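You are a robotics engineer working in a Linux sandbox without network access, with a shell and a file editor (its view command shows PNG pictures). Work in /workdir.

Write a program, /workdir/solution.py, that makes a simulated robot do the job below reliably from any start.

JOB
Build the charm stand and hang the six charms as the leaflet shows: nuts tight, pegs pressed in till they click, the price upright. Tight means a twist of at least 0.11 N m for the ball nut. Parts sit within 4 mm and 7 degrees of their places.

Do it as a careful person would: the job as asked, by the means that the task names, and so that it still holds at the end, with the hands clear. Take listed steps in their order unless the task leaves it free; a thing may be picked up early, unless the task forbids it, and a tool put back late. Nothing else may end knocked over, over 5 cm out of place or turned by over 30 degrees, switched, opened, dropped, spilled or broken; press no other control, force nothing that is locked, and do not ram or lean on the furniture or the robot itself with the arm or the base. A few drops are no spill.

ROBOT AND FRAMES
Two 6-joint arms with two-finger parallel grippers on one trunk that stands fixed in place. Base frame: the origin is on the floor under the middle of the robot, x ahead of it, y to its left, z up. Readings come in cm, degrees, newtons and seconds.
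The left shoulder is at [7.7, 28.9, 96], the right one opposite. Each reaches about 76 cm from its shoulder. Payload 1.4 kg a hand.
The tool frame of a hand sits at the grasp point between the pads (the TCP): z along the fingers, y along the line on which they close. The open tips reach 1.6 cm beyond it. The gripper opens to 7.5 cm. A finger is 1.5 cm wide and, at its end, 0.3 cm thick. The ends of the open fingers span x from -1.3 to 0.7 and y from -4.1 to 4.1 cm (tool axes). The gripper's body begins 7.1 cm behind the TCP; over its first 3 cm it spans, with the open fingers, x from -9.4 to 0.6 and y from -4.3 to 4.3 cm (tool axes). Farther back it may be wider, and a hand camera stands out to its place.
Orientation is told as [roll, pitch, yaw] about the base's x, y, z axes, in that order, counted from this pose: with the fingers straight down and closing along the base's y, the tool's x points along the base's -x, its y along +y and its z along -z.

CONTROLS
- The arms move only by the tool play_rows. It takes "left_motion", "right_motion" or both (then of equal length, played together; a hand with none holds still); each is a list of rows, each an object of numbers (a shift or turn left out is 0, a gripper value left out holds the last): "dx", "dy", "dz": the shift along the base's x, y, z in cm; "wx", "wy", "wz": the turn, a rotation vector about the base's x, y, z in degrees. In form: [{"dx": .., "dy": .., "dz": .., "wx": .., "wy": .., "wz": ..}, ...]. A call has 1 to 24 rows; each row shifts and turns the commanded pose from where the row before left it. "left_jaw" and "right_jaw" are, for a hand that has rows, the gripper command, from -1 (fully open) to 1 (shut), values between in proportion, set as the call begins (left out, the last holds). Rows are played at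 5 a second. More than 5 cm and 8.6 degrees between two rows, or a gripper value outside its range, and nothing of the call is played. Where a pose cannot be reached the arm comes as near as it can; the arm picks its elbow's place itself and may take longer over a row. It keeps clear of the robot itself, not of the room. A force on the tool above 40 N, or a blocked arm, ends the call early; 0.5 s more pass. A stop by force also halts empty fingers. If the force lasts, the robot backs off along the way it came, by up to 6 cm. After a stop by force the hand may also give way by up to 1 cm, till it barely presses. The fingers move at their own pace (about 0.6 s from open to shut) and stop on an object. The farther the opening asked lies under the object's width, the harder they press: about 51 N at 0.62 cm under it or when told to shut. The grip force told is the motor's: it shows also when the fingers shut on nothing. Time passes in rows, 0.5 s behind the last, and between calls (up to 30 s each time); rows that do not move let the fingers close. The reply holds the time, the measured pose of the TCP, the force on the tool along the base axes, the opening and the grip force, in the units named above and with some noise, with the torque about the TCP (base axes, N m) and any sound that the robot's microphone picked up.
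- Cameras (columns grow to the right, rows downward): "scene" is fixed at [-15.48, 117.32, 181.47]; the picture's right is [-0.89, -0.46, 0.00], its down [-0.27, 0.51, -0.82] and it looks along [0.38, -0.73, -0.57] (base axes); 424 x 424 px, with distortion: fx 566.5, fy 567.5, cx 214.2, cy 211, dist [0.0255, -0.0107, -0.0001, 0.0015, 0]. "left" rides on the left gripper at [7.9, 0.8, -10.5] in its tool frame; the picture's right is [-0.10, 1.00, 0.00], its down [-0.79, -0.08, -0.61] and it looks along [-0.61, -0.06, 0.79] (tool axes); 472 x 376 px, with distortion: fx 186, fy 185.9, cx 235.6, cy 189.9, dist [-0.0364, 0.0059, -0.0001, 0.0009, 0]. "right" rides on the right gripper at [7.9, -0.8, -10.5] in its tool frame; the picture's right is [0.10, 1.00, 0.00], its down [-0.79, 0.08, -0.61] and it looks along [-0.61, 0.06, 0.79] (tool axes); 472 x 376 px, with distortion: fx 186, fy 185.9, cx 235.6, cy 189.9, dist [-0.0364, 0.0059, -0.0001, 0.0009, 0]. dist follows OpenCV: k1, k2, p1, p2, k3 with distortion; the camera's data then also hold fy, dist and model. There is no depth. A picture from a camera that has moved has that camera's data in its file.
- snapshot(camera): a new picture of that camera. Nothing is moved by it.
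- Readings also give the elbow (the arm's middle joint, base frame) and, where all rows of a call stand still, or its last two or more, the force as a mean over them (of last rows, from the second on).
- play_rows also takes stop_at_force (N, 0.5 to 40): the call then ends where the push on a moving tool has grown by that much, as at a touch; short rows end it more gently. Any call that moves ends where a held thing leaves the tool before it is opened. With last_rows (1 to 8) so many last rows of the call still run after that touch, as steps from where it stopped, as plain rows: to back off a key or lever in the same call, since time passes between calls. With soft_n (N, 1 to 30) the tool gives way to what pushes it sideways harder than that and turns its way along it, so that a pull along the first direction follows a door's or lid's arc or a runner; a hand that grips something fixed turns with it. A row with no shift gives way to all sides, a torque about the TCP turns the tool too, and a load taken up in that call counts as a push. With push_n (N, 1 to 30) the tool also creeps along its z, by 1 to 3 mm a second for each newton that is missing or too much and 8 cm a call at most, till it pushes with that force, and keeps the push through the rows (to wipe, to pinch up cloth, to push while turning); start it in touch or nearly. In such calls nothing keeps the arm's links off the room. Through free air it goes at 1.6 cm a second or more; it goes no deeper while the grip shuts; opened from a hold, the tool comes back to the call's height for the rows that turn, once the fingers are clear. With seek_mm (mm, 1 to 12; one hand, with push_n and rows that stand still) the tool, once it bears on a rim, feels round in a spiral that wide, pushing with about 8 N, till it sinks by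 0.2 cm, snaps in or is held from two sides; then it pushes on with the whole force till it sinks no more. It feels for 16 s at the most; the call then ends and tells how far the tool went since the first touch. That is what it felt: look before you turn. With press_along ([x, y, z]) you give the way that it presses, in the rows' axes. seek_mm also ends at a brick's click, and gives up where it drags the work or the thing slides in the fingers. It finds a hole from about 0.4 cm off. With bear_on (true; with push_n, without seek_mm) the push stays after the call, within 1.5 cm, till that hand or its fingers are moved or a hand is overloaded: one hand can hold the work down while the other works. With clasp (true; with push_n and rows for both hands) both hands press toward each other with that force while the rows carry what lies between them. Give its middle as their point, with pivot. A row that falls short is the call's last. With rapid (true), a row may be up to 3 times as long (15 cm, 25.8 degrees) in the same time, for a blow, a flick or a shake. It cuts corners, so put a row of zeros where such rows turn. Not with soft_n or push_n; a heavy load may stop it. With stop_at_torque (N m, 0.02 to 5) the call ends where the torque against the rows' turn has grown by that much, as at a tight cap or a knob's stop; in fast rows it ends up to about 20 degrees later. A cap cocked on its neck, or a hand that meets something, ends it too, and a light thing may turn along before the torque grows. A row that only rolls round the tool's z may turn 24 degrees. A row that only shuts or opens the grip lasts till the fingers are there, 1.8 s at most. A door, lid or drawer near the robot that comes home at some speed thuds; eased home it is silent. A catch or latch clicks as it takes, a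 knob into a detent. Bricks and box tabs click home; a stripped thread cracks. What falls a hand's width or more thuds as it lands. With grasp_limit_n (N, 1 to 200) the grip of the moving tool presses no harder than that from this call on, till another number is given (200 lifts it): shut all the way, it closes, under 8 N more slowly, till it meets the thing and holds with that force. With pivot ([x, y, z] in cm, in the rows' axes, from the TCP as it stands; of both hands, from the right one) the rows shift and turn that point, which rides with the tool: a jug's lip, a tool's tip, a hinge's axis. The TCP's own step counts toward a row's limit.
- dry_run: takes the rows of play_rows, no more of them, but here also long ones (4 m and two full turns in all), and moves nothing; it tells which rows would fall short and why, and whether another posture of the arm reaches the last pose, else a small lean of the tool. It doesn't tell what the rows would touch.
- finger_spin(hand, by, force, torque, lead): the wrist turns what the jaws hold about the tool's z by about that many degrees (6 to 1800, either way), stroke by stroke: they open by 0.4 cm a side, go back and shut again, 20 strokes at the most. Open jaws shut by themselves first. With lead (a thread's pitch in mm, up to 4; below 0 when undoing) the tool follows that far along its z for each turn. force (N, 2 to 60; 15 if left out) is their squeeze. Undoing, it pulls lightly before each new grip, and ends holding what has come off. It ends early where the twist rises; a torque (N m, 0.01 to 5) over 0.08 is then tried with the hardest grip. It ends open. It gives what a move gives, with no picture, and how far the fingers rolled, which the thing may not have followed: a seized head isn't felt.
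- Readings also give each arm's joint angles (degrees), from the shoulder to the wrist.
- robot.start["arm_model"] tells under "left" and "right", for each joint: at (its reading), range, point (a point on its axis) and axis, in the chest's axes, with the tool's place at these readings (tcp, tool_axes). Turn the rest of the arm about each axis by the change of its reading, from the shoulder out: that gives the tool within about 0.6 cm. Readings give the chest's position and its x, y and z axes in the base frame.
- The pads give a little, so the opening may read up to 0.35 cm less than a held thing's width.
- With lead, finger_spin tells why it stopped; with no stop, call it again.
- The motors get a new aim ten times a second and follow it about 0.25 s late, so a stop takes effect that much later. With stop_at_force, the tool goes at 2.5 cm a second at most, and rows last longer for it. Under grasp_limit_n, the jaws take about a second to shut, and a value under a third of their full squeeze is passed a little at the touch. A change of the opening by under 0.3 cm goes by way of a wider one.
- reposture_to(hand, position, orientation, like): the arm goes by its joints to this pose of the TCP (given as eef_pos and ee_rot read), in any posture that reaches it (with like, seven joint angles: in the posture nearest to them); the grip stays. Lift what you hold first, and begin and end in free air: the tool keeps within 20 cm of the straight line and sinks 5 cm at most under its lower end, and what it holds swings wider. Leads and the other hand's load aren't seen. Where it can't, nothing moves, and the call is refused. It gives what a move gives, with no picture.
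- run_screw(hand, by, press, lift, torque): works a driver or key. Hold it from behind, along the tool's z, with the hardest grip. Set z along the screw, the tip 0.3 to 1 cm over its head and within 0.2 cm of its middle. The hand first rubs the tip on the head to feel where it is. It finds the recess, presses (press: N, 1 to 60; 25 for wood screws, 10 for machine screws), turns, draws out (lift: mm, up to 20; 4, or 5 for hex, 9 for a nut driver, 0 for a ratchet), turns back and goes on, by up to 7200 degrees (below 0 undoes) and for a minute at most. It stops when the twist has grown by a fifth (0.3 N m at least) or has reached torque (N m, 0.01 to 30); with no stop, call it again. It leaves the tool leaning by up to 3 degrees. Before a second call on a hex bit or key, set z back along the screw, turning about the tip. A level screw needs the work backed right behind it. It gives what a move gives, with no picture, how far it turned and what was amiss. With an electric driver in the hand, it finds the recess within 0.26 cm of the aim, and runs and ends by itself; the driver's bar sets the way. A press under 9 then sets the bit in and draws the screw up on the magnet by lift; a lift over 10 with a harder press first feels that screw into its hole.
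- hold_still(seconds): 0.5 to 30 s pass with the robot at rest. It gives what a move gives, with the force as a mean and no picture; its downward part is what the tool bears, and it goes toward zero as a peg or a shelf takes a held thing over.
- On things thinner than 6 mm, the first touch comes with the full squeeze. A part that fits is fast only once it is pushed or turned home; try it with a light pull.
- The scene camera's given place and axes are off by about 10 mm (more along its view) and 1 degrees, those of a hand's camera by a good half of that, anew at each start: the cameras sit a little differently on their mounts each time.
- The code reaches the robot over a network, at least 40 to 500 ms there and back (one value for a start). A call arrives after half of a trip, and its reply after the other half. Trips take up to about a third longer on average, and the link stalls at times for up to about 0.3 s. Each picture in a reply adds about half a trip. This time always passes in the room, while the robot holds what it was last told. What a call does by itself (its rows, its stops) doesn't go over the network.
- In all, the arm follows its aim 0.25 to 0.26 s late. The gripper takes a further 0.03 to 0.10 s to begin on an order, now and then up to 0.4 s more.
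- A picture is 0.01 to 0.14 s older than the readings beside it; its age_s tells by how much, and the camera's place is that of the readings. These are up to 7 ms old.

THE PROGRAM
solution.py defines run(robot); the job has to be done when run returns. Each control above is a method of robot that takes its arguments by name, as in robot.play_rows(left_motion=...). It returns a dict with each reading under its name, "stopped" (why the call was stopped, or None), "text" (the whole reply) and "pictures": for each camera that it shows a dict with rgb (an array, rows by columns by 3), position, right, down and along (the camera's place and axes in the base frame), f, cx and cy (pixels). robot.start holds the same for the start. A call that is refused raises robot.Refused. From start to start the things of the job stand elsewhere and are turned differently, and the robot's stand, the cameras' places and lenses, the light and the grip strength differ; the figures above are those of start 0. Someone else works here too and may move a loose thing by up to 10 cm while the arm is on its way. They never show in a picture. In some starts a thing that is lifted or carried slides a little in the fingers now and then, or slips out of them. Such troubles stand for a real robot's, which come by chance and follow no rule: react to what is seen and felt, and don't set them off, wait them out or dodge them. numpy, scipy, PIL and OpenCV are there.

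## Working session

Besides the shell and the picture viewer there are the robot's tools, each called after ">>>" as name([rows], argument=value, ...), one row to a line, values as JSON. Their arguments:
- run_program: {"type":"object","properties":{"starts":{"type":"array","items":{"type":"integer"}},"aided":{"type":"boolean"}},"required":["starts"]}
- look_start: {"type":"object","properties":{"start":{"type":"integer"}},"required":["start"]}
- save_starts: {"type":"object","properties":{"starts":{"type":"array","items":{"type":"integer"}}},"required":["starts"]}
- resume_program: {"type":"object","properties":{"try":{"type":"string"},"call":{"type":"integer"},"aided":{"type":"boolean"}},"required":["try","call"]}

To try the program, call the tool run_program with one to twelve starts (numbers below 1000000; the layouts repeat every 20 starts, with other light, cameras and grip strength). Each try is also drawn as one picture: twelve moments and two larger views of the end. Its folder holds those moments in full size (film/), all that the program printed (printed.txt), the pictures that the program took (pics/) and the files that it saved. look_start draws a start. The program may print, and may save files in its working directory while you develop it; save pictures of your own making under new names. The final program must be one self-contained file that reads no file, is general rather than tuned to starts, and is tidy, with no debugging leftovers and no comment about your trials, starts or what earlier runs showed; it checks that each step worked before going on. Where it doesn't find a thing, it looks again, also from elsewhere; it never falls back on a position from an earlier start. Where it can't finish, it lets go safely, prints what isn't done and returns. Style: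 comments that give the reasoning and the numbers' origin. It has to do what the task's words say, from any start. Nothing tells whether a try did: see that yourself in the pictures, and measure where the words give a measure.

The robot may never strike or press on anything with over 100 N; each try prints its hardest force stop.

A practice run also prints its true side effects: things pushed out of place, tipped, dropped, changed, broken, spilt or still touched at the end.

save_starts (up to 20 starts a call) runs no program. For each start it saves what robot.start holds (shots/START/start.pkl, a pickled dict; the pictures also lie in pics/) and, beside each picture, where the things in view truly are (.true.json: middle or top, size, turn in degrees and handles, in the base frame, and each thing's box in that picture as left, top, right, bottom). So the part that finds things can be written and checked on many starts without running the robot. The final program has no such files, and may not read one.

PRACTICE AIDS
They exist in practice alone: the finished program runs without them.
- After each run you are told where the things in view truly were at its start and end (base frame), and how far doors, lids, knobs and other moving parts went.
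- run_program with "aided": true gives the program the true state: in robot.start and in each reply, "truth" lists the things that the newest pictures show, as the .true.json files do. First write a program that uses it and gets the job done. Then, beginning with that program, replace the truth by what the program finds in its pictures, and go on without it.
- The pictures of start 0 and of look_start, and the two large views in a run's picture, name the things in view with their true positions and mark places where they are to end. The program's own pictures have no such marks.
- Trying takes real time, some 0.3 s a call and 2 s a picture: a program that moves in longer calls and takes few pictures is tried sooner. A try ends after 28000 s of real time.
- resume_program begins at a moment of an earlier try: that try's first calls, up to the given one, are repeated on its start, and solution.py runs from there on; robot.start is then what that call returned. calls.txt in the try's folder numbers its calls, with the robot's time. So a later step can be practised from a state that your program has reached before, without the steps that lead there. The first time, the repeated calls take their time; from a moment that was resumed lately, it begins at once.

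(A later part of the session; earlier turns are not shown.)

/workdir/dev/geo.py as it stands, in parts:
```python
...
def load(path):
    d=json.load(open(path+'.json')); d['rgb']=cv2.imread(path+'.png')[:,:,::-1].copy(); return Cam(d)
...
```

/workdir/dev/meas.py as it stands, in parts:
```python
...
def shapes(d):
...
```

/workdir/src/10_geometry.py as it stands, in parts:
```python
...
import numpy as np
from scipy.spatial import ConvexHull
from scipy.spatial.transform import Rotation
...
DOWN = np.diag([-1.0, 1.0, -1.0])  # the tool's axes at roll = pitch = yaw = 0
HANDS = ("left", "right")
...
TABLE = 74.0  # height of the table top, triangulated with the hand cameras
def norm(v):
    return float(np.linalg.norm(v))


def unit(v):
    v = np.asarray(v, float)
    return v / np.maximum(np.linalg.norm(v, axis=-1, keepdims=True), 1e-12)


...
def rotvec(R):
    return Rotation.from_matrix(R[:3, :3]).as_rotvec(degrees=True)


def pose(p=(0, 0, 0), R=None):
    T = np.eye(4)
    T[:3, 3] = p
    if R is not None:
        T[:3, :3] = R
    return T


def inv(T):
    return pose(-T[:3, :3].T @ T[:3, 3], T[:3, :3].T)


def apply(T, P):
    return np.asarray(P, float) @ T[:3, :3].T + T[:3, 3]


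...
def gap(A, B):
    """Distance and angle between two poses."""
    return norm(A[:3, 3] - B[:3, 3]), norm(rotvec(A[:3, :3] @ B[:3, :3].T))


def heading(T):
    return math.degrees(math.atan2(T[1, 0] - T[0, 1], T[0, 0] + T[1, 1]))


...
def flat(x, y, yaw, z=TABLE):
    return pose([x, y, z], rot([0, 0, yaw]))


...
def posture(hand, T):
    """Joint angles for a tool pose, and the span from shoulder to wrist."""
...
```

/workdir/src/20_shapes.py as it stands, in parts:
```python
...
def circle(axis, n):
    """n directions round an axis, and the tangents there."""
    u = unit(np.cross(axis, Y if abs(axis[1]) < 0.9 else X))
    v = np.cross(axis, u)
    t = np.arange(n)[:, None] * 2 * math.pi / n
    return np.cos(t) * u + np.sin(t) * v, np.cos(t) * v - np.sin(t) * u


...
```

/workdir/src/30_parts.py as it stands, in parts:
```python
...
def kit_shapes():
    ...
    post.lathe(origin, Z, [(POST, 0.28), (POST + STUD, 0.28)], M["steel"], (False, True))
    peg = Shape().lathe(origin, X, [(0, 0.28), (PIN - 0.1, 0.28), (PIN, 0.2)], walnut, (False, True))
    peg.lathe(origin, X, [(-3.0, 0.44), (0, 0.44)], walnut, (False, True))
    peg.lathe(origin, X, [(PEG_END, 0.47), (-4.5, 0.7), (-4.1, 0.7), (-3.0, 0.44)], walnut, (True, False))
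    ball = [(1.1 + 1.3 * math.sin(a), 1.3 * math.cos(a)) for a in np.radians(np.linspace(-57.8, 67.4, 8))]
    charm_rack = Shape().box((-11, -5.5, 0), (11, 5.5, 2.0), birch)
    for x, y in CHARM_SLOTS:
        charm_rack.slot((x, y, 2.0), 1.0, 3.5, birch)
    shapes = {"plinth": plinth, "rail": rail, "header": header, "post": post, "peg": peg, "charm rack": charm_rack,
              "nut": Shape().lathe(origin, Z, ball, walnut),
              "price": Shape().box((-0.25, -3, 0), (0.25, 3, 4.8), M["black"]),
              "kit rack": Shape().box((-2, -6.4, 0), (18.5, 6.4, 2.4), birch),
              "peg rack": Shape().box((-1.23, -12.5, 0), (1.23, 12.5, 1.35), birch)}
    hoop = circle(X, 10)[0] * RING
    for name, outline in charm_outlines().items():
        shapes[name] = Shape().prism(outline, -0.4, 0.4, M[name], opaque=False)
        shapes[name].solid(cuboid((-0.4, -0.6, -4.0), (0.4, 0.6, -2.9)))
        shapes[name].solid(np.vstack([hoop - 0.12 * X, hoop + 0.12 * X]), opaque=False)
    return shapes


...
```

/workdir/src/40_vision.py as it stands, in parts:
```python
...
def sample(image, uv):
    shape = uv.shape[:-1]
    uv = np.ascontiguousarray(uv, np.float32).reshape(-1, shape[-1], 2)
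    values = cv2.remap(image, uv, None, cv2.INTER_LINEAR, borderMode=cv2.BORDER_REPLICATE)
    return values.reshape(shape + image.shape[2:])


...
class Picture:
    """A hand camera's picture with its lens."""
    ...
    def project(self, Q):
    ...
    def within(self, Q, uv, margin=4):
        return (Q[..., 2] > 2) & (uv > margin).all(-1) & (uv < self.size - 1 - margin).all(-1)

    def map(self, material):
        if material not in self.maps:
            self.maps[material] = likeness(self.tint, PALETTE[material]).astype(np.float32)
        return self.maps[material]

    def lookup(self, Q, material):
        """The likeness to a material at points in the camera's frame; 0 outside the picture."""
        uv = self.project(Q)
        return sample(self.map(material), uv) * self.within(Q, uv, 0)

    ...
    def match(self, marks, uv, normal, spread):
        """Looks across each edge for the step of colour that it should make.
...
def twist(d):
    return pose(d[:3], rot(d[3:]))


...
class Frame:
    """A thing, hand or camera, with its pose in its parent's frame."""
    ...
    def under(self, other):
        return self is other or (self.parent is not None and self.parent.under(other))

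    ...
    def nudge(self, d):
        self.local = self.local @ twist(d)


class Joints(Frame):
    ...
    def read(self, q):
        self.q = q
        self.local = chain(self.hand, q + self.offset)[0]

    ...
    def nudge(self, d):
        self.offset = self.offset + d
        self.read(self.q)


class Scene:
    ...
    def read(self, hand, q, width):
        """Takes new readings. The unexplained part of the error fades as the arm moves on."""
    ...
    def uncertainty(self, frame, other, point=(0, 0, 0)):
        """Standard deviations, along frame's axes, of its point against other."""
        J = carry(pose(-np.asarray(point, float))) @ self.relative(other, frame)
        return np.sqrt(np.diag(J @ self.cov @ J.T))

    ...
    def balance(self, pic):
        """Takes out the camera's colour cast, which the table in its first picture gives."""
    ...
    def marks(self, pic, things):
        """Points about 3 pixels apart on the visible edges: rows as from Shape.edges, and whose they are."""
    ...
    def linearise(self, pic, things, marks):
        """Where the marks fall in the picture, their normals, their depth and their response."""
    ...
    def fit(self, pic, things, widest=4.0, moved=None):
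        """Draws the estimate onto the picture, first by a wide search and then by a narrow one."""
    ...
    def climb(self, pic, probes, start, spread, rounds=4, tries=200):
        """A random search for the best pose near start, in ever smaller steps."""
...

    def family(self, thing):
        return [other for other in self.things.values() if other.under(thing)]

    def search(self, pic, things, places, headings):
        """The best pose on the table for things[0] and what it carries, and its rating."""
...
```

```bash
cd /workdir; cat > src/45_finding.py <<'EOF'
# ---------------------------------------------------------------- finding things

LOOSE = ("plinth", "kit rack", "peg rack", "rail", "charm rack", "nut 0", "nut 1")
ON_TABLE = np.array([1.0, 1.0, 0, 0, 0, 2.5])  # the ways in which a thing slides, per cm
IN_RACK = np.array([0.03, 0.03, 0.02, 0.4, 0.4, 0.7])


def table_grid(step, x=(24, 78), y=(-62, 45)):
    return np.stack(np.meshgrid(np.arange(*x, step), np.arange(*y, step), [TABLE]), -1).reshape(-1, 3)


class Kit(Scene):
    """The scene, with ways to find the kit in it and to keep up with it."""

    def __init__(self, mounts):
        super().__init__(mounts)
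        self.slot_colours = np.zeros((6, 6))

    def clearance(self, points, but=(), things=None):
        """About how far points are from the nearest known thing."""
        least = np.full(len(points), np.inf)
        for thing in things or self.things.values():
            if not any(thing.under(other) for other in but):
                local = apply(inv(thing.pose), points)
                for planes, *_ in thing.shape.solids:
                    least = np.minimum(least, (local @ planes[:, :3].T + planes[:, 3]).max(1))
        return least

    def colour_at(self, pic, points, material):
        return pic.lookup(apply(inv(self.eyes[pic.hand].pose), points)[None], material)[0]

    def charm_colours(self, pic, rack):
        """How much of each charm's colour shows over each slot of the rack at that pose."""
        spots = np.array([[(x - 0.2, y + dy, z) for dy in (-0.8, -0.4, 0, 0.4, 0.8) for z in (2.2, 2.6, 3.0)]
                          for x, y in CHARM_SLOTS]).reshape(-1, 3)
        return np.array([self.colour_at(pic, apply(rack, spots), M[name]).reshape(6, -1).mean(1) for name in CHARMS])

    def sort_charms(self, pic):
        rack = self["charm rack"]
        self.slot_colours += self.charm_colours(pic, rack.pose)
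        for name, slot in zip(CHARMS, linear_sum_assignment(-self.slot_colours)[1]):
            place = pose([*CHARM_SLOTS[slot], RING_HEIGHT[name]])
            if name not in self.things or gap(self[name].local, place)[0] > 2:
                self.put(name, rack, place, IN_RACK * [4, 3, 2, 3, 5, 3])

    def darkness(self, pic, thing, T):
        """How much darker the thing's openings are than the wood round them, were it at T."""
        S = thing.shape.sharp[thing.shape.sharp[:, 14] > 0]
        Q = apply(inv(self.eyes[pic.hand].pose) @ T, np.stack([S[:, :3] - 0.3 * S[:, 9:12], S[:, :3] + 0.5 * S[:, 9:12]]))
        uv = pic.project(Q)
        light = sample(pic.tint, uv)[..., 2]
        return float((np.clip(light[1] - light[0], -0.4, 0.4) * pic.within(Q, uv).all(0) * S[:, 12]).sum())

    def discover(self, pic, name):
        """Looks all over the table for a thing that isn't known yet."""
        nut = name.startswith("nut")
        thing = Frame(name, self.shapes["nut" if nut else name])
        held = [Frame(part, self.shapes[part.split()[0]], thing, pose(p)) for part, p in RACKS.get(name, {}).items()]
        places = table_grid(0.6 if nut else 1.0)
        material = int(thing.shape.sharp[0, 13])
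        coloured = np.max([self.colour_at(pic, places + [dx, 0, 1.5], material) for dx in (0, 3 * (name in RACKS))], 0)
        places = places[coloured > 0.25]
        places = places[self.clearance(places + Z) > 1.0]
        if not len(places):
            return False
        # The kit faces the robot, more or less; only the plinth is alike enough to lie either way round.
        T, rating = self.search(pic, [thing] + held, places, [0] if nut else np.arange(-75, 76, 6))
        if rating < (0.6 if nut else 0.4):
            return False
        if name == "kit rack":
            board = apply(T, [(7.5, y, z) for y in np.arange(-5, 6) for z in (3.2, 6.2)])
            if self.colour_at(pic, board, M["teal"]).mean() < 0.4:
                return False
        if name == "charm rack" and (self.charm_colours(pic, T).max(1) > 0.1).sum() < 3:
            return False
        thing = self.put(name, None, flat(*T[:2, 3], heading(T)), ON_TABLE * [3, 3, 0, 0, 0, 0 if nut else 2])
        for part in held:
            self.put(part.name, thing, part.local, IN_RACK * ([6, 1, 1, 0, 1, 1] if name == "peg rack" else 1))
        return True


EOF
sed -i 's/^from scipy.spatial import ConvexHull/from scipy.optimize import linear_sum_assignment\nfrom scipy.spatial import ConvexHull/' src/10_geometry.py
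cat > dev/off.py <<'EOF'
"""Offline helpers."""
import os; os.environ['OPENBLAS_NUM_THREADS']='1'
import sys,glob,pickle,json,time
for f in sorted(glob.glob('/workdir/src/[1-4]*.py')): exec(compile(open(f).read(),f,'exec'))
np.set_printoptions(precision=2,suppress=True,linewidth=170)
def readT(r,h): return pose(r[h+'_eef_pos'],Rotation.from_euler('xyz',r[h+'_ee_rot'],degrees=True).as_matrix()@DOWN)
def camT(d): return pose(d['position'],Rotation.from_matrix(np.array([d['right'],d['down'],d['along']]).T).as_matrix())
def tr(st): return json.load(open(f'/workdir/shots/{st%20}/pics/000_scene.true.json'))['things']
def truth_poses(tr):
    G=lambda n:[t for t in tr if n in t['name']]
    F=lambda t:flat(*t['centre'][:2],t['yaw']+90)
    P={'plinth':F(G('plinth')[0]),'rail':F(G('rail')[0]),'nut 0':F(G('nut')[0]),'nut 1':F(G('nut')[1])}
    p=np.array(G('price')[0]['centre']);q=np.mean([t['centre'] for t in G('post')],0)
    P['kit rack']=flat(p[0],p[1],math.degrees(math.atan2(q[1]-p[1],q[0]-p[0])))
    c=lambda n:np.array(G(n)[0]['centre']); m=np.mean([t['centre'] for t in tr if t['name'].endswith('charm')],0)
    d=c('house')+c('cloud')-c('flower')-c('tree'); P['charm rack']=flat(m[0],m[1],math.degrees(math.atan2(d[1],d[0])))
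    P['peg rack']=F(G('charm peg')[0])@pose([-.34,-10.5,0])
    return P
def draw(K,pic,sc=2,extra=True):
    im=cv2.resize((pic.rgb[:,:,::-1]*255).astype(np.uint8),None,fx=sc,fy=sc,interpolation=cv2.INTER_CUBIC)
    th=list(K.things.values())+(K.fingers[pic.hand] if extra else []); m=K.marks(pic,th)
    if len(m):
        uv,n,_,_=K.linearise(pic,th,m); o,w,v=pic.match(m,uv,n,np.ones(len(m)))
        for u,k,ww,vv in zip(uv,m[:,11],w,v): cv2.circle(im,tuple(np.int32((u+.5)*sc*16-8)),11,(0,255,0) if ww>.2 else (0,0,255) if vv and k==0 else (255,128,0),-1,cv2.LINE_AA,4)
    return np.ascontiguousarray(im[::-1,::-1])
def sheet(ims,cols,f):
    ims=list(ims)+[0*ims[0]]*(-len(ims)%cols); cv2.imwrite(f,np.vstack([np.hstack(ims[i:i+cols]) for i in range(0,len(ims),cols)]))
EOF
cat > dev/t1.py <<'EOF'
exec(open('/workdir/dev/off.py').read())
ims=[]
for st in map(int,sys.argv[1:]):
    L=[e for e in pickle.load(open(f'/workdir/runs/008_start{st}/log.pkl','rb')) if 'snap' in e]; TP=truth_poses(tr(st))
    mounts={e['snap']:inv(readT(e['r'],e['snap']))@camT(e['pic']) for e in L[:2]}
    t=time.time(); K=Kit(mounts); print('start',st,round(time.time()-t,2))
    for i,e in enumerate(L):
        t=time.time()
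        for h in HANDS: K.read(h,posture(h,readT(e['r'],h))[0],e['r'][h+'_gripper_width'])
        h=e['snap']; pic=Picture(e['pic'],h); K.balance(pic); moved=None; new=[]
        s=K.uncertainty(K['plinth'],K.eyes[h]) if 'plinth' in K.things else np.zeros(6)
        before=inv(K.eyes[h].pose)@K['plinth'].pose if 'plinth' in K.things else None
        if K.things and s[3:].max()>1: moved=K.aim(pic,list(K.things.values()))
        for n in LOOSE:
            if n not in K.things and K.discover(pic,n): new.append(n)
        if moved is not None: moved=np.pad(moved,(0,len(K.cov)-len(moved)))
        K.fit(pic,list(K.things.values()),moved=moved)
        if 'charm rack' in K.things: K.sort_charms(pic)
        inn=''
        if before is not None: d=inv(before)@inv(K.eyes[h].pose)@K['plinth'].pose; d=inv(K['plinth'].pose)@K.eyes[h].pose@before@inv(K['plinth'].pose)@K.eyes[h].pose; d=inv(inv(K.eyes[h].pose)@K['plinth'].pose)@before; inn=f'inn {d[:3,3]} {rotvec(d)} sd {s[:3]}'
        if i<5 or len(sys.argv)<4: print(i,h,f'{time.time()-t:.2f}s',new,inn,' '.join(f'{n[:5]}:{K[n].agreement:.2f}' for n in LOOSE if n in K.things and K[n].seen>8))
        if i in(0,1,2) and len(sys.argv)<4 or i==2: ims.append(draw(K,pic))
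    out=[]
    for n in LOOSE:
        if n not in K.things: out.append(n+' MISSING'); continue
        c=[m for m in TP if m[:3]==n[:3]]; G=TP['plinth']@inv(K['plinth'].pose) if st!=5 else np.eye(4)
        d=min((inv(TP[m])@G@K[n].pose for m in c),key=lambda d:norm(d[:3,3])); out.append(f'{n} {d[:2,3]} {heading(d) if n[0]!="n" else 0:.1f}')
    print(*out,'abs',(K['plinth'].pose-TP['plinth'])[:2,3]); print([n for n in CHARMS if n in K.things and tuple(K[n].local[:2,3].round())!=dict(flower=(-9,3),tree=(-9,-3),butterfly=(0,3),star=(0,-3),house=(9,3),cloud=(9,-3))[n]],*[K.joints[h].offset for h in HANDS])
sheet(ims,2 if len(ims)<7 else 3,'/workdir/v/a.png')
EOF
python3 dev/t1.py 0 12
```

```text
start 0 0.12
0 left 3.23s ['plinth', 'kit rack', 'peg rack', 'rail', 'charm rack', 'nut 0', 'nut 1']  plint:0.97 kit r:0.87 peg r:0.77 rail:0.95 charm:0.84 nut 0:1.00 nut 1:1.00
1 right 0.36s [] inn [-0.05 -1.26 -0.84] [-1.2   0.14 -0.82] sd [3.99 3.42 4.33] plint:0.95 kit r:0.93 peg r:0.85 rail:0.97 charm:0.92 nut 0:1.00 nut 1:1.00
2 right 0.11s [] inn [0.47 1.01 0.52] [ 0.55 -0.34  0.  ] sd [0.5  0.46 0.22] plint:0.95 peg r:0.89 charm:0.86
3 right 0.15s [] inn [ 0.5  -0.04  0.12] [ 0.78  0.16 -0.57] sd [0.4  0.59 0.46] plint:1.00 kit r:1.00 peg r:0.70 rail:0.94 charm:0.59 nut 0:1.00
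4 right 0.17s [] inn [ 0.23 -0.61  0.11] [-0.66 -0.08  0.14] sd [0.44 0.32 0.26] plint:1.00 kit r:0.94 peg r:0.92 rail:1.00 charm:0.83 nut 1:0.89
5 right 0.17s [] inn [-0.   -0.21 -0.08] [-0.19  0.06 -0.15] sd [0.14 0.17 0.14] plint:0.97 kit r:0.88 peg r:0.86 rail:1.00 charm:0.81 nut 0:1.00
6 right 0.15s [] inn [ 0.02  0.05 -0.16] [-0.24  0.33  0.24] sd [0.18 0.17 0.16] plint:0.97 kit r:0.86 peg r:0.85 charm:0.78
7 right 0.16s [] inn [-0.2   0.13 -0.15] [-0.08  0.09 -0.07] sd [0.16 0.18 0.14] plint:1.00 kit r:0.96 peg r:0.86 rail:0.96 charm:0.84 nut 1:0.79
8 right 0.16s [] inn [ 0.41 -0.26  0.3 ] [ 0.11 -0.27 -0.39] sd [0.18 0.18 0.2 ] plint:1.00 kit r:0.90 peg r:0.70 rail:0.92 charm:0.88 nut 0:1.00
9 right 0.14s [] inn [-0.22 -0.2  -0.12] [-0.03  0.19 -0.09] sd [0.14 0.16 0.15] plint:1.00 kit r:1.00 peg r:0.63 rail:1.00 charm:0.78
10 right 0.15s [] inn [ 0.24 -0.09  0.18] [-0.06 -0.34  0.14] sd [0.16 0.21 0.21] plint:1.00 kit r:0.94 peg r:0.88 rail:1.00 charm:0.78
11 right 0.10s [] inn [-0.    0.06  0.06] [-0.16  0.2   0.04] sd [0.16 0.18 0.16] plint:1.00 kit r:0.95 peg r:0.52
12 left 0.12s [] inn [ 0.36  0.57 -0.23] [ 0.37 -0.2   0.27] sd [0.34 0.59 0.58] plint:0.97 kit r:0.96 peg r:0.75 rail:1.00 charm:0.82
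13 left 0.11s [] inn [-0.57 -0.4  -0.37] [ 0.16  0.48 -0.16] sd [0.4  0.38 0.27] plint:0.98 kit r:0.84 peg r:0.92 rail:0.99 charm:0.71
14 left 0.11s [] inn [ 0.07 -0.1   0.06] [-0.07 -0.16  0.02] sd [0.25 0.25 0.22] plint:1.00 kit r:0.84 peg r:0.82 rail:1.00 charm:0.75 nut 0:1.00 nut 1:1.00
15 left 0.11s [] inn [-0.   -0.04 -0.13] [-0.01 -0.05  0.  ] sd [0.22 0.2  0.2 ] plint:0.97 kit r:0.88 peg r:0.85 rail:0.71 charm:0.81 nut 1:1.00
16 left 0.11s [] inn [ 0.12 -0.04  0.16] [-0.19 -0.24 -0.1 ] sd [0.21 0.2  0.19] plint:0.99 kit r:0.76 peg r:0.81 rail:1.00 charm:0.78 nut 0:1.00 nut 1:0.94
17 left 0.10s [] inn [-0.13  0.01 -0.08] [ 0.24  0.05 -0.06] sd [0.16 0.17 0.15] plint:0.98 kit r:0.75 peg r:0.87 rail:0.83 charm:0.82
18 left 0.11s [] inn [ 0.02 -0.09  0.01] [-0.06 -0.17 -0.01] sd [0.2  0.19 0.22] plint:0.93 kit r:0.73 peg r:0.75 rail:0.97 charm:0.79 nut 1:0.90
19 left 0.10s [] inn [-0.01 -0.16  0.01] [-0.15  0.15  0.05] sd [0.19 0.17 0.18] plint:0.96 kit r:0.88 peg r:0.83 rail:1.00 charm:0.81
20 left 0.10s [] inn [0.13 0.05 0.19] [-0.1  -0.24  0.01] sd [0.15 0.15 0.17] plint:0.90 kit r:0.88 peg r:0.73 rail:0.80 charm:0.84 nut 1:0.85
plinth [0. 0.] -0.0 kit rack [-0.32  0.06] 0.2 peg rack [-0.16  0.01] -0.1 rail [-0.17 -0.09] 0.1 charm rack [ 0.09 -0.04] 0.4 nut 0 [0.21 0.34] 0.0 nut 1 [ 0.26 -0.08] 0.0 abs [-0.21 -0.85]
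[] [ 0.56  0.41 -0.54  1.03 -0.06  0.14] [-0.47  0.04  0.22  1.19  1.15  1.24]
start 12 0.1
0 left 2.74s ['plinth', 'rail', 'charm rack', 'nut 0', 'nut 1']  plint:1.00 rail:0.68 charm:0.78 nut 0:1.00 nut 1:1.00
1 right 1.22s ['kit rack', 'peg rack'] inn [-3.15  2.45 -2.6 ] [-1.18  2.13  4.55] sd [4.17 3.31 4.27] plint:0.96 kit r:0.94 peg r:0.77 rail:0.61 charm:0.69 nut 0:1.00 nut 1:0.92
2 right 0.09s [] inn [-0.85  0.79 -0.06] [-0.03 -0.09  0.23] sd [0.47 0.47 0.22] plint:1.00 peg r:0.79 rail:0.87 charm:0.78
3 right 0.13s [] inn [ 0.6  -1.32  0.16] [-0.73 -0.1   0.16] sd [0.56 0.68 0.49] plint:0.88 kit r:0.10 peg r:0.89 rail:1.00 charm:0.67
4 right 0.16s [] inn [ 0.2   0.25 -0.16] [-0.14  0.06  0.16] sd [0.44 0.35 0.27] plint:0.99 kit r:0.91 peg r:0.64 rail:1.00 charm:0.77
5 right 0.12s [] inn [-0.05  0.04 -0.32] [-0.2   0.    0.14] sd [0.14 0.16 0.14] plint:0.99 kit r:0.94 charm:0.82
6 right 0.23s [] inn [ 0.24 -0.2   0.04] [-0.24 -0.2  -0.22] sd [0.17 0.17 0.16] plint:0.99 kit r:0.89 peg r:0.90 rail:0.95 charm:0.92 nut 0:1.00 nut 1:1.00
7 right 0.15s [] inn [ 0.22 -0.15 -0.01] [-0.21  0.   -0.11] sd [0.18 0.18 0.2 ] plint:0.97 kit r:0.97 peg r:0.83 rail:0.74 charm:0.85 nut 0:1.00 nut 1:0.89
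8 right 0.15s [] inn [ 0.1  -0.44 -0.36] [-0.3   0.2  -0.43] sd [0.19 0.19 0.18] plint:1.00 kit r:0.91 peg r:0.83 rail:0.73 charm:0.88
9 right 0.22s [] inn [0.01 0.02 0.16] [-0.06 -0.12  0.13] sd [0.17 0.19 0.2 ] plint:0.98 kit r:0.88 peg r:0.64 rail:0.85 charm:0.69
10 right 0.24s [] inn [ 0.06 -0.18 -0.2 ] [-0.13  0.02 -0.11] sd [0.14 0.17 0.16] plint:1.00 kit r:0.96 peg r:0.63 rail:0.93 nut 0:1.00 nut 1:0.94
11 right 0.11s [] inn [-0.3   0.35 -0.17] [-0.08  0.12  0.42] sd [0.11 0.12 0.1 ] plint:1.00 kit r:0.83 peg r:0.82 charm:0.72 nut 1:0.82
12 left 0.13s [] inn [-0.53  0.61 -0.75] [0.03 0.16 0.09] sd [0.39 0.42 0.42] plint:1.00 kit r:0.94 peg r:0.83 rail:0.95 charm:0.81 nut 0:0.95 nut 1:1.00
13 left 0.10s [] inn [ 0.23 -0.28 -0.13] [0.45 0.25 0.18] sd [0.56 0.83 0.53] plint:0.94 kit r:0.92 peg r:0.93 rail:1.00 charm:0.79
14 left 0.11s [] inn [-0.1   0.06  0.03] [ 0.07 -0.07 -0.09] sd [0.2  0.21 0.24] plint:0.93 kit r:0.93 peg r:0.74 rail:0.78 charm:0.68
15 left 0.09s [] inn [-0.23 -0.03 -0.12] [ 0.04  0.13 -0.16] sd [0.19 0.2  0.18] plint:1.00 kit r:0.66 peg r:0.38 charm:0.82
16 left 0.09s [] inn [ 0.01  0.13 -0.16] [0.25 0.05 0.16] sd [0.12 0.13 0.11] plint:1.00 kit r:1.00 peg r:0.88 charm:0.87
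17 left 0.11s [] inn [ 0.27 -0.04  0.08] [ 0.11 -0.17  0.06] sd [0.18 0.16 0.16] plint:1.00 kit r:0.64 peg r:0.75 rail:0.65 charm:0.81
18 left 0.12s [] inn [-0.08 -0.16 -0.18] [ 0.08 -0.02 -0.34] sd [0.17 0.18 0.17] plint:0.99 kit r:0.71 peg r:0.82 rail:0.99 charm:0.76
19 left 0.10s [] inn [0.07 0.06 0.08] [ 0.05 -0.1   0.02] sd [0.13 0.16 0.14] plint:1.00 kit r:0.84 peg r:0.83 rail:0.99 charm:0.84 nut 0:0.93 nut 1:0.93
20 left 0.12s [] inn [ 0.12  0.3  -0.04] [ 0.11 -0.06  0.29] sd [0.13 0.15 0.14] plint:1.00 kit r:0.64 peg r:0.84 rail:0.98 charm:0.80 nut 1:1.00
plinth [0. 0.] -0.0 kit rack [0.03 0.04] 0.1 peg rack [-0.02  0.12] -0.0 rail [-0.02  0.04] 0.2 charm rack [-0.05 -0.02] -0.2 nut 0 [0.22 0.05] 0.0 nut 1 [ 0.17 -0.1 ] 0.0 abs [-0.05 -2.05]
[] [ 1.66  0.1  -0.36 -1.89 -0.63 -0.19] [-2.45  0.13  0.57  2.44 -1.13 -4.84]
```

View /workdir/v/a.png

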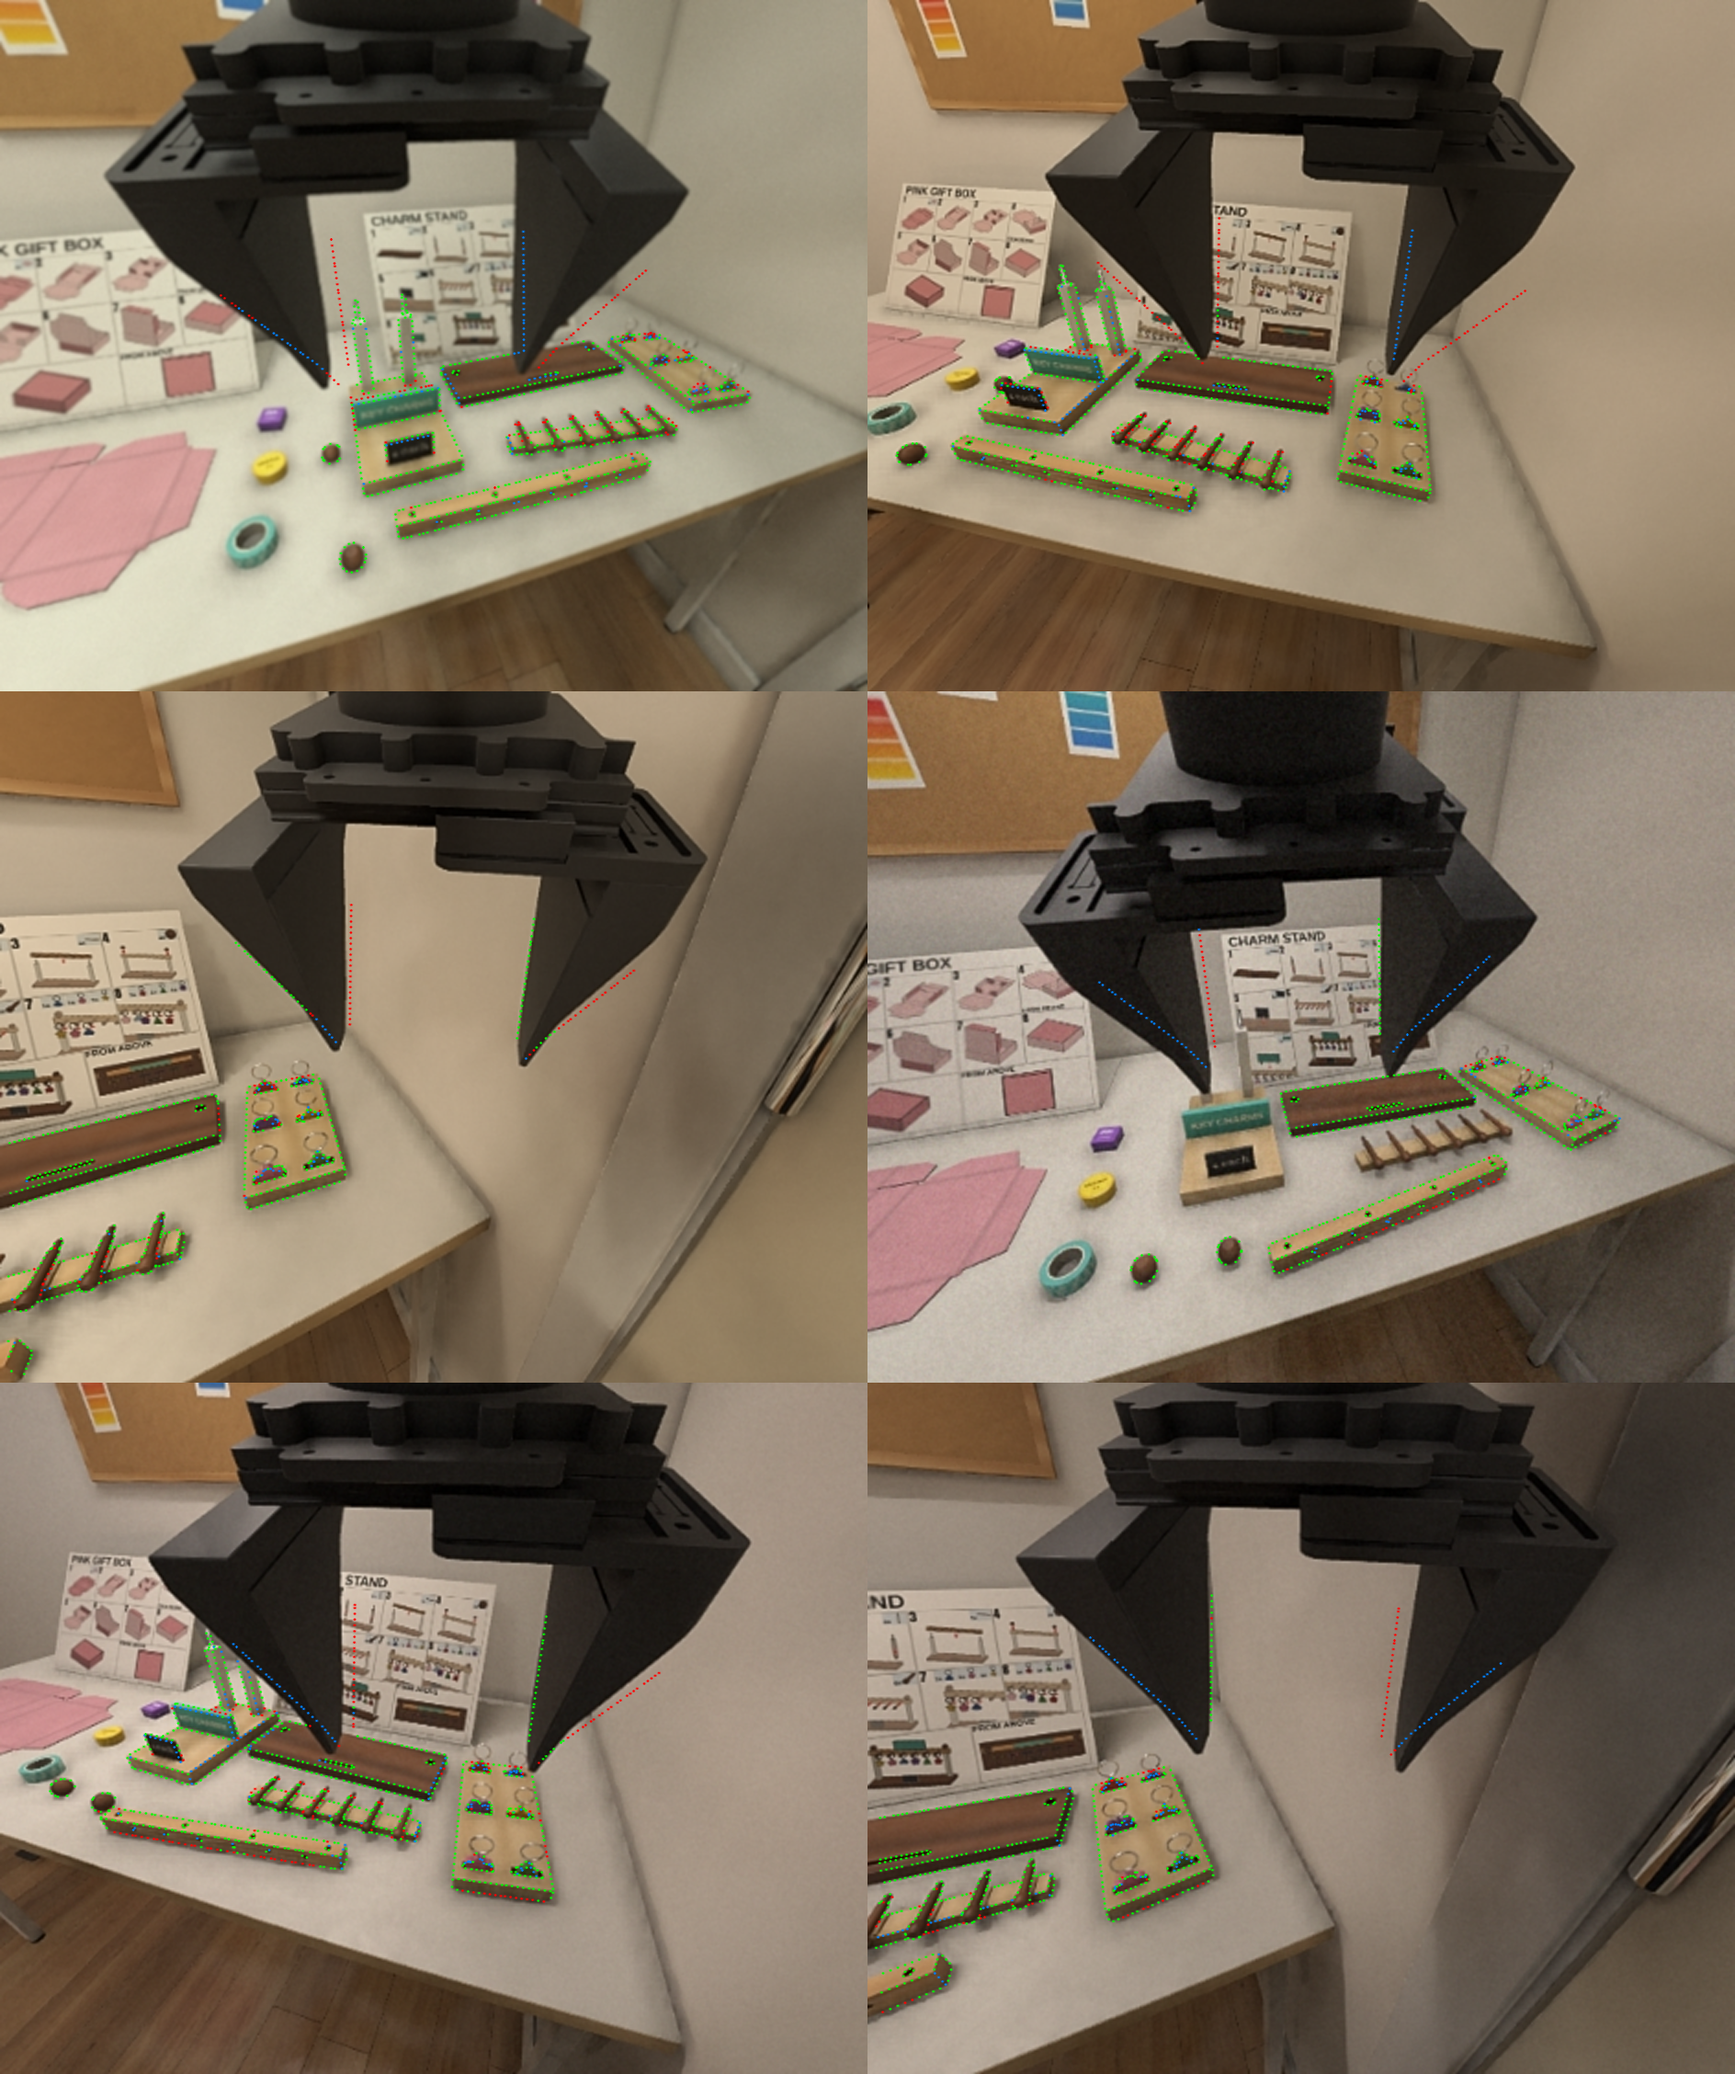

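```bash
cd /workdir; cp v/a.png v/b.png; python3 dev/t1.py 2 4 5 9 11 15 | cut -c1-230 | grep -v '^[34] '
```

```text
start 2 0.11Traceback (most recent call last):
  File "/workdir/dev/t1.py", line 15, in <module>
    if n not in K.things and K.discover(pic,n): new.append(n)
                             ~~~~~~~~~~^^^^^^^
  File "/workdir/src/45_finding.py", line 67, in discover
    T, rating = self.search(pic, [thing] + held, places, [0] if nut else np.arange(-75, 76, 6))
                ~~~~~~~~~~~^^^^^^^^^^^^^^^^^^^^^^^^^^^^^^^^^^^^^^^^^^^^^^^^^^^^^^^^^^^^^^^^^^^^
  File "/workdir/src/40_vision.py", line 399, in search
    rating = pic.rate(probes, to_camera @ poses)
  File "/workdir/src/40_vision.py", line 64, in rate
    found = self.lookup(points[:, probes[:, 6] == material], material)
  File "/workdir/src/40_vision.py", line 56, in lookup
    return sample(self.map(material), uv) * self.within(Q, uv, 0)
           ~~~~~~^^^^^^^^^^^^^^^^^^^^^^^^
  File "/workdir/src/40_vision.py", line 7, in sample
    values = cv2.remap(image, uv, None, cv2.INTER_LINEAR, borderMode=cv2.BORDER_REPLICATE)
cv2.error: OpenCV(4.12.0) /io/opencv/modules/imgproc/src/imgwarp.cpp:1713: error: (-215:Assertion failed) dst.cols < SHRT_MAX && dst.rows < SHRT_MAX && src.cols < SHRT_MAX && src.rows < SHRT_MAX in function 'remap'
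```

```bash
cd /workdir; python3 - <<'EOF'
import re
s=open('src/40_vision.py').read()
s=s.replace('''    shape = uv.shape[:-1]
    uv = np.ascontiguousarray(uv, np.float32).reshape(-1, shape[-1], 2)
    values = cv2.remap(image, uv, None, cv2.INTER_LINEAR, borderMode=cv2.BORDER_REPLICATE)
    return values.reshape(shape + image.shape[2:])
''','''    count = uv.size // 2
    grid = np.zeros((count // 512 + 1, 512, 2), np.float32)  # remap takes no long rows
    grid.reshape(-1, 2)[:count] = uv.reshape(-1, 2)
    values = cv2.remap(image, grid, None, cv2.INTER_LINEAR, borderMode=cv2.BORDER_REPLICATE)
    return values.reshape(-1, *image.shape[2:])[:count].reshape(uv.shape[:-1] + image.shape[2:])
''')
s=s.replace('''    def family(self''','''    def seat(self, pic):
        """Finds how the camera sits on its hand from where the open fingers show."""
        eye, fingers = self.eyes[pic.hand], self.fingers[pic.hand]
        probes = self.probes(pic, fingers, eye, 0.25, 80)
        T = self.climb(pic, probes, np.eye(4), [0.6, 0.6, 0.9, 0, 0, 0], 5, 400)[0]
        moved = np.zeros(len(self.cov))
        moved[eye.rows][:3] = -T[:3, 3]
        eye.nudge(moved[eye.rows])
        self.fit(pic, fingers, 3.0, moved)
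        return min(finger.agreement for finger in fingers) > 0.6

    def family(self''')
open('src/40_vision.py','w').write(s)
EOF
cat > /tmp/f.py <<'EOF'
exec(open('/workdir/dev/off.py').read())
cams=[]
for f in sorted(glob.glob('/workdir/runs/00[89]_start*/log.pkl')):
    L=[e for e in pickle.load(open(f,'rb')) if 'snap' in e]
    for h in HANDS:
        E=[e for e in L if e['snap']==h]; E=[e for e in E if e['tag']=='own'] or E[:2]
        m=inv(readT(E[0]['r'],h))@camT(E[0]['pic']); K=Kit({'left':m,'right':m}); K.read(h,posture(h,readT(E[0]['r'],h))[0],7.5)
        pics=[(Picture(e['pic'],h),e['r'][h+'_gripper_width']) for e in E]
        if E[0]['tag']=='own': K.white[h]=np.float32([.08,.12,-.4])
        for p,w in pics: K.balance(p)
        ok=K.seat(pics[0][0]); cams.append([K,h,m,pics,np.r_[(inv(m)@K.eyes[h].local)[:3,3],rotvec(inv(m)@K.eyes[h].local)]])
V=np.array([(0.5,0.2,1.55),(0.55,0.65,-0.2),(0.55,1.3,-1.8),(0.55,2.4,-4.0),(-0.5,0.0,1.6),(-2.2,0,-0.1),(-5.0,0.25,-2.7)]); V0=V.copy()
segs=[(0,1,1),(1,2,1),(2,3,1),(4,5,-1),(5,6,-1),(0,4,0)]
def pts(V,w):
    P=[];D=[];O=[]
    for s in(1,-1):
        for a,b,o in segs:
            t=(np.arange(8)[:,None]+.5)/8 if o else np.array([[.3],[.5]])
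            P.append((V[a]+t*(V[b]-V[a])+[0,w/2,0])*[1,s,1]); D.append(0*t+(V[b]-V[a])*[1,s,1]); O.append(0*t+[0,s*o,o==0])
    return map(np.vstack,(P,D,O))
def proj(pic,m,d,P): return pic.project(apply(inv(m@twist(d)),P))
sig=np.array([[.08,.3,.08],[.1,.3,.05],[.15,.3,.05],[.15,.3,.05],[.08,.08,.08],[.5,.1,.05],[.5,.2,.05]]).ravel()
for sp in(3,3,2,2,1.5,1,1,1):
    n=21+6*len(cams); A=np.zeros((n,n)); b=np.zeros(n); A[:21,:21]=np.diag(1/sig**2); b[:21]=(V0-V).ravel()/sig**2; rs=[]
    for c,(K,h,m,pics,d) in enumerate(cams):
        sl=slice(21+6*c,27+6*c); w=1/np.array([.5,.5,.8,.6,.6,.6])**2; A[sl,sl]+=np.diag(w); b[sl]-=w*d
        for pic,wd in pics:
            P,D,O=pts(V,wd); uv=proj(pic,m,d,P); nn=unit((proj(pic,m,d,P+.01*D)-uv)[:,::-1]*[1,-1]); nn*=np.sign(((proj(pic,m,d,P+.01*O)-uv)*nn).sum(1))[:,None]
            mk=np.zeros((len(P),13)); mk[:,10]=M['black']; o,wt,vis=pic.match(mk,uv,nn,np.full(len(P),sp))
            if wd<1: wt=wt*(O[:,1]*P[:,1]>0)
            J=np.zeros((len(P),n))
            for k in range(21): J[:,k]=((proj(pic,m,d,next(pts(V+.01*np.eye(21)[k].reshape(7,3),wd)))-uv)*nn).sum(1)*100
            for k in range(6): J[:,21+6*c+k]=((proj(pic,m,d+.01*np.eye(6)[k],P)-uv)*nn).sum(1)*100
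            W=wt/(.5*sp)**2/3; A+=J.T@(J*W[:,None]); b+=J.T@(W*o); rs.append(np.where(wt>.3,o,np.nan))
    x=np.linalg.solve(A,b); V=V+x[:21].reshape(7,3)
    for c,cam in enumerate(cams): cam[4]=cam[4]+x[21+6*c:27+6*c]
print(V); print(np.nanstd(rs),np.isnan(rs).mean()); print(np.nanmean(rs,0)); D=np.array([c[4] for c in cams]); print(D[:16]); print(D.mean(0),D.std(0))
EOF
python3 /tmp/f.py
```

```text
[[ 0.53  0.12  1.45]
 [ 0.53  0.43 -0.21]
 [ 0.59  0.67 -1.71]
 [ 0.6   1.63 -4.01]
 [-0.47  0.02  1.56]
 [-1.93  0.   -0.09]
 [-4.24  0.16 -2.71]]
0.2636367754135495 0.09317765567765568
[ 0.21 -0.35 -0.02  0.03  0.04  0.07  0.06  0.02  0.01 -0.02 -0.02 -0.06 -0.08 -0.11 -0.11  0.03  0.07  0.06  0.04  0.06  0.02  0.03 -0.01 -0.02 -0.37  0.07  0.1   0.09
  0.07  0.03  0.    0.04  0.   -0.02 -0.01 -0.03  0.01  0.01  0.01  0.01 -0.13  0.07   nan -0.19  0.04  0.1   0.06  0.05  0.02  0.02  0.02 -0.02 -0.05 -0.05 -0.05 -0.08
 -0.09  0.04  0.07  0.05  0.04 -0.    0.   -0.01 -0.01 -0.02 -0.26  0.11  0.09  0.08  0.04 -0.    0.01 -0.06 -0.04 -0.04 -0.03 -0.04  0.01  0.    0.02 -0.01 -0.04  0.1 ]
[[-0.5   0.44  0.44  0.23 -0.15 -0.55]
 [-0.12 -0.26 -0.36 -0.32 -0.37  0.19]
 [ 0.12  0.08  0.16  0.19  0.81  0.36]
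 [ 0.39 -0.45  0.56  0.06 -0.22 -0.33]
 [-0.04  1.09 -0.42 -0.18  0.1   0.38]
 [-0.19  0.16  0.88 -0.44  0.29  0.03]
 [-0.01  0.08 -0.46  0.21  0.45  0.61]
 [ 0.37  0.73  0.61 -0.24  0.13 -0.08]
 [-0.81  0.09 -0.8  -0.16 -0.34 -0.15]
 [-0.46  0.74 -0.   -0.62 -0.37  0.32]
 [ 0.31  0.35  0.78  0.14  0.2  -0.08]
 [ 0.41  0.24  0.4  -0.24  0.27 -0.31]
 [ 0.31  0.14  0.39 -0.4   0.29  0.38]
 [-0.13 -0.2   0.08  0.33 -0.2  -0.4 ]
 [ 0.2  -0.01 -1.54 -0.01  0.4   0.29]
 [-0.03  0.7  -0.45  0.29 -0.17 -0.37]]
[-0.03  0.26  0.04 -0.06  0.02 -0.01] [0.35 0.39 0.58 0.29 0.35 0.34]/tmp/f.py:37: RuntimeWarning: Mean of empty slice
  print(V); print(np.nanstd(rs),np.isnan(rs).mean()); print(np.nanmean(rs,0)); D=np.array([c[4] for c in cams]); print(D[:16]); print(D.mean(0),D.std(0))
```

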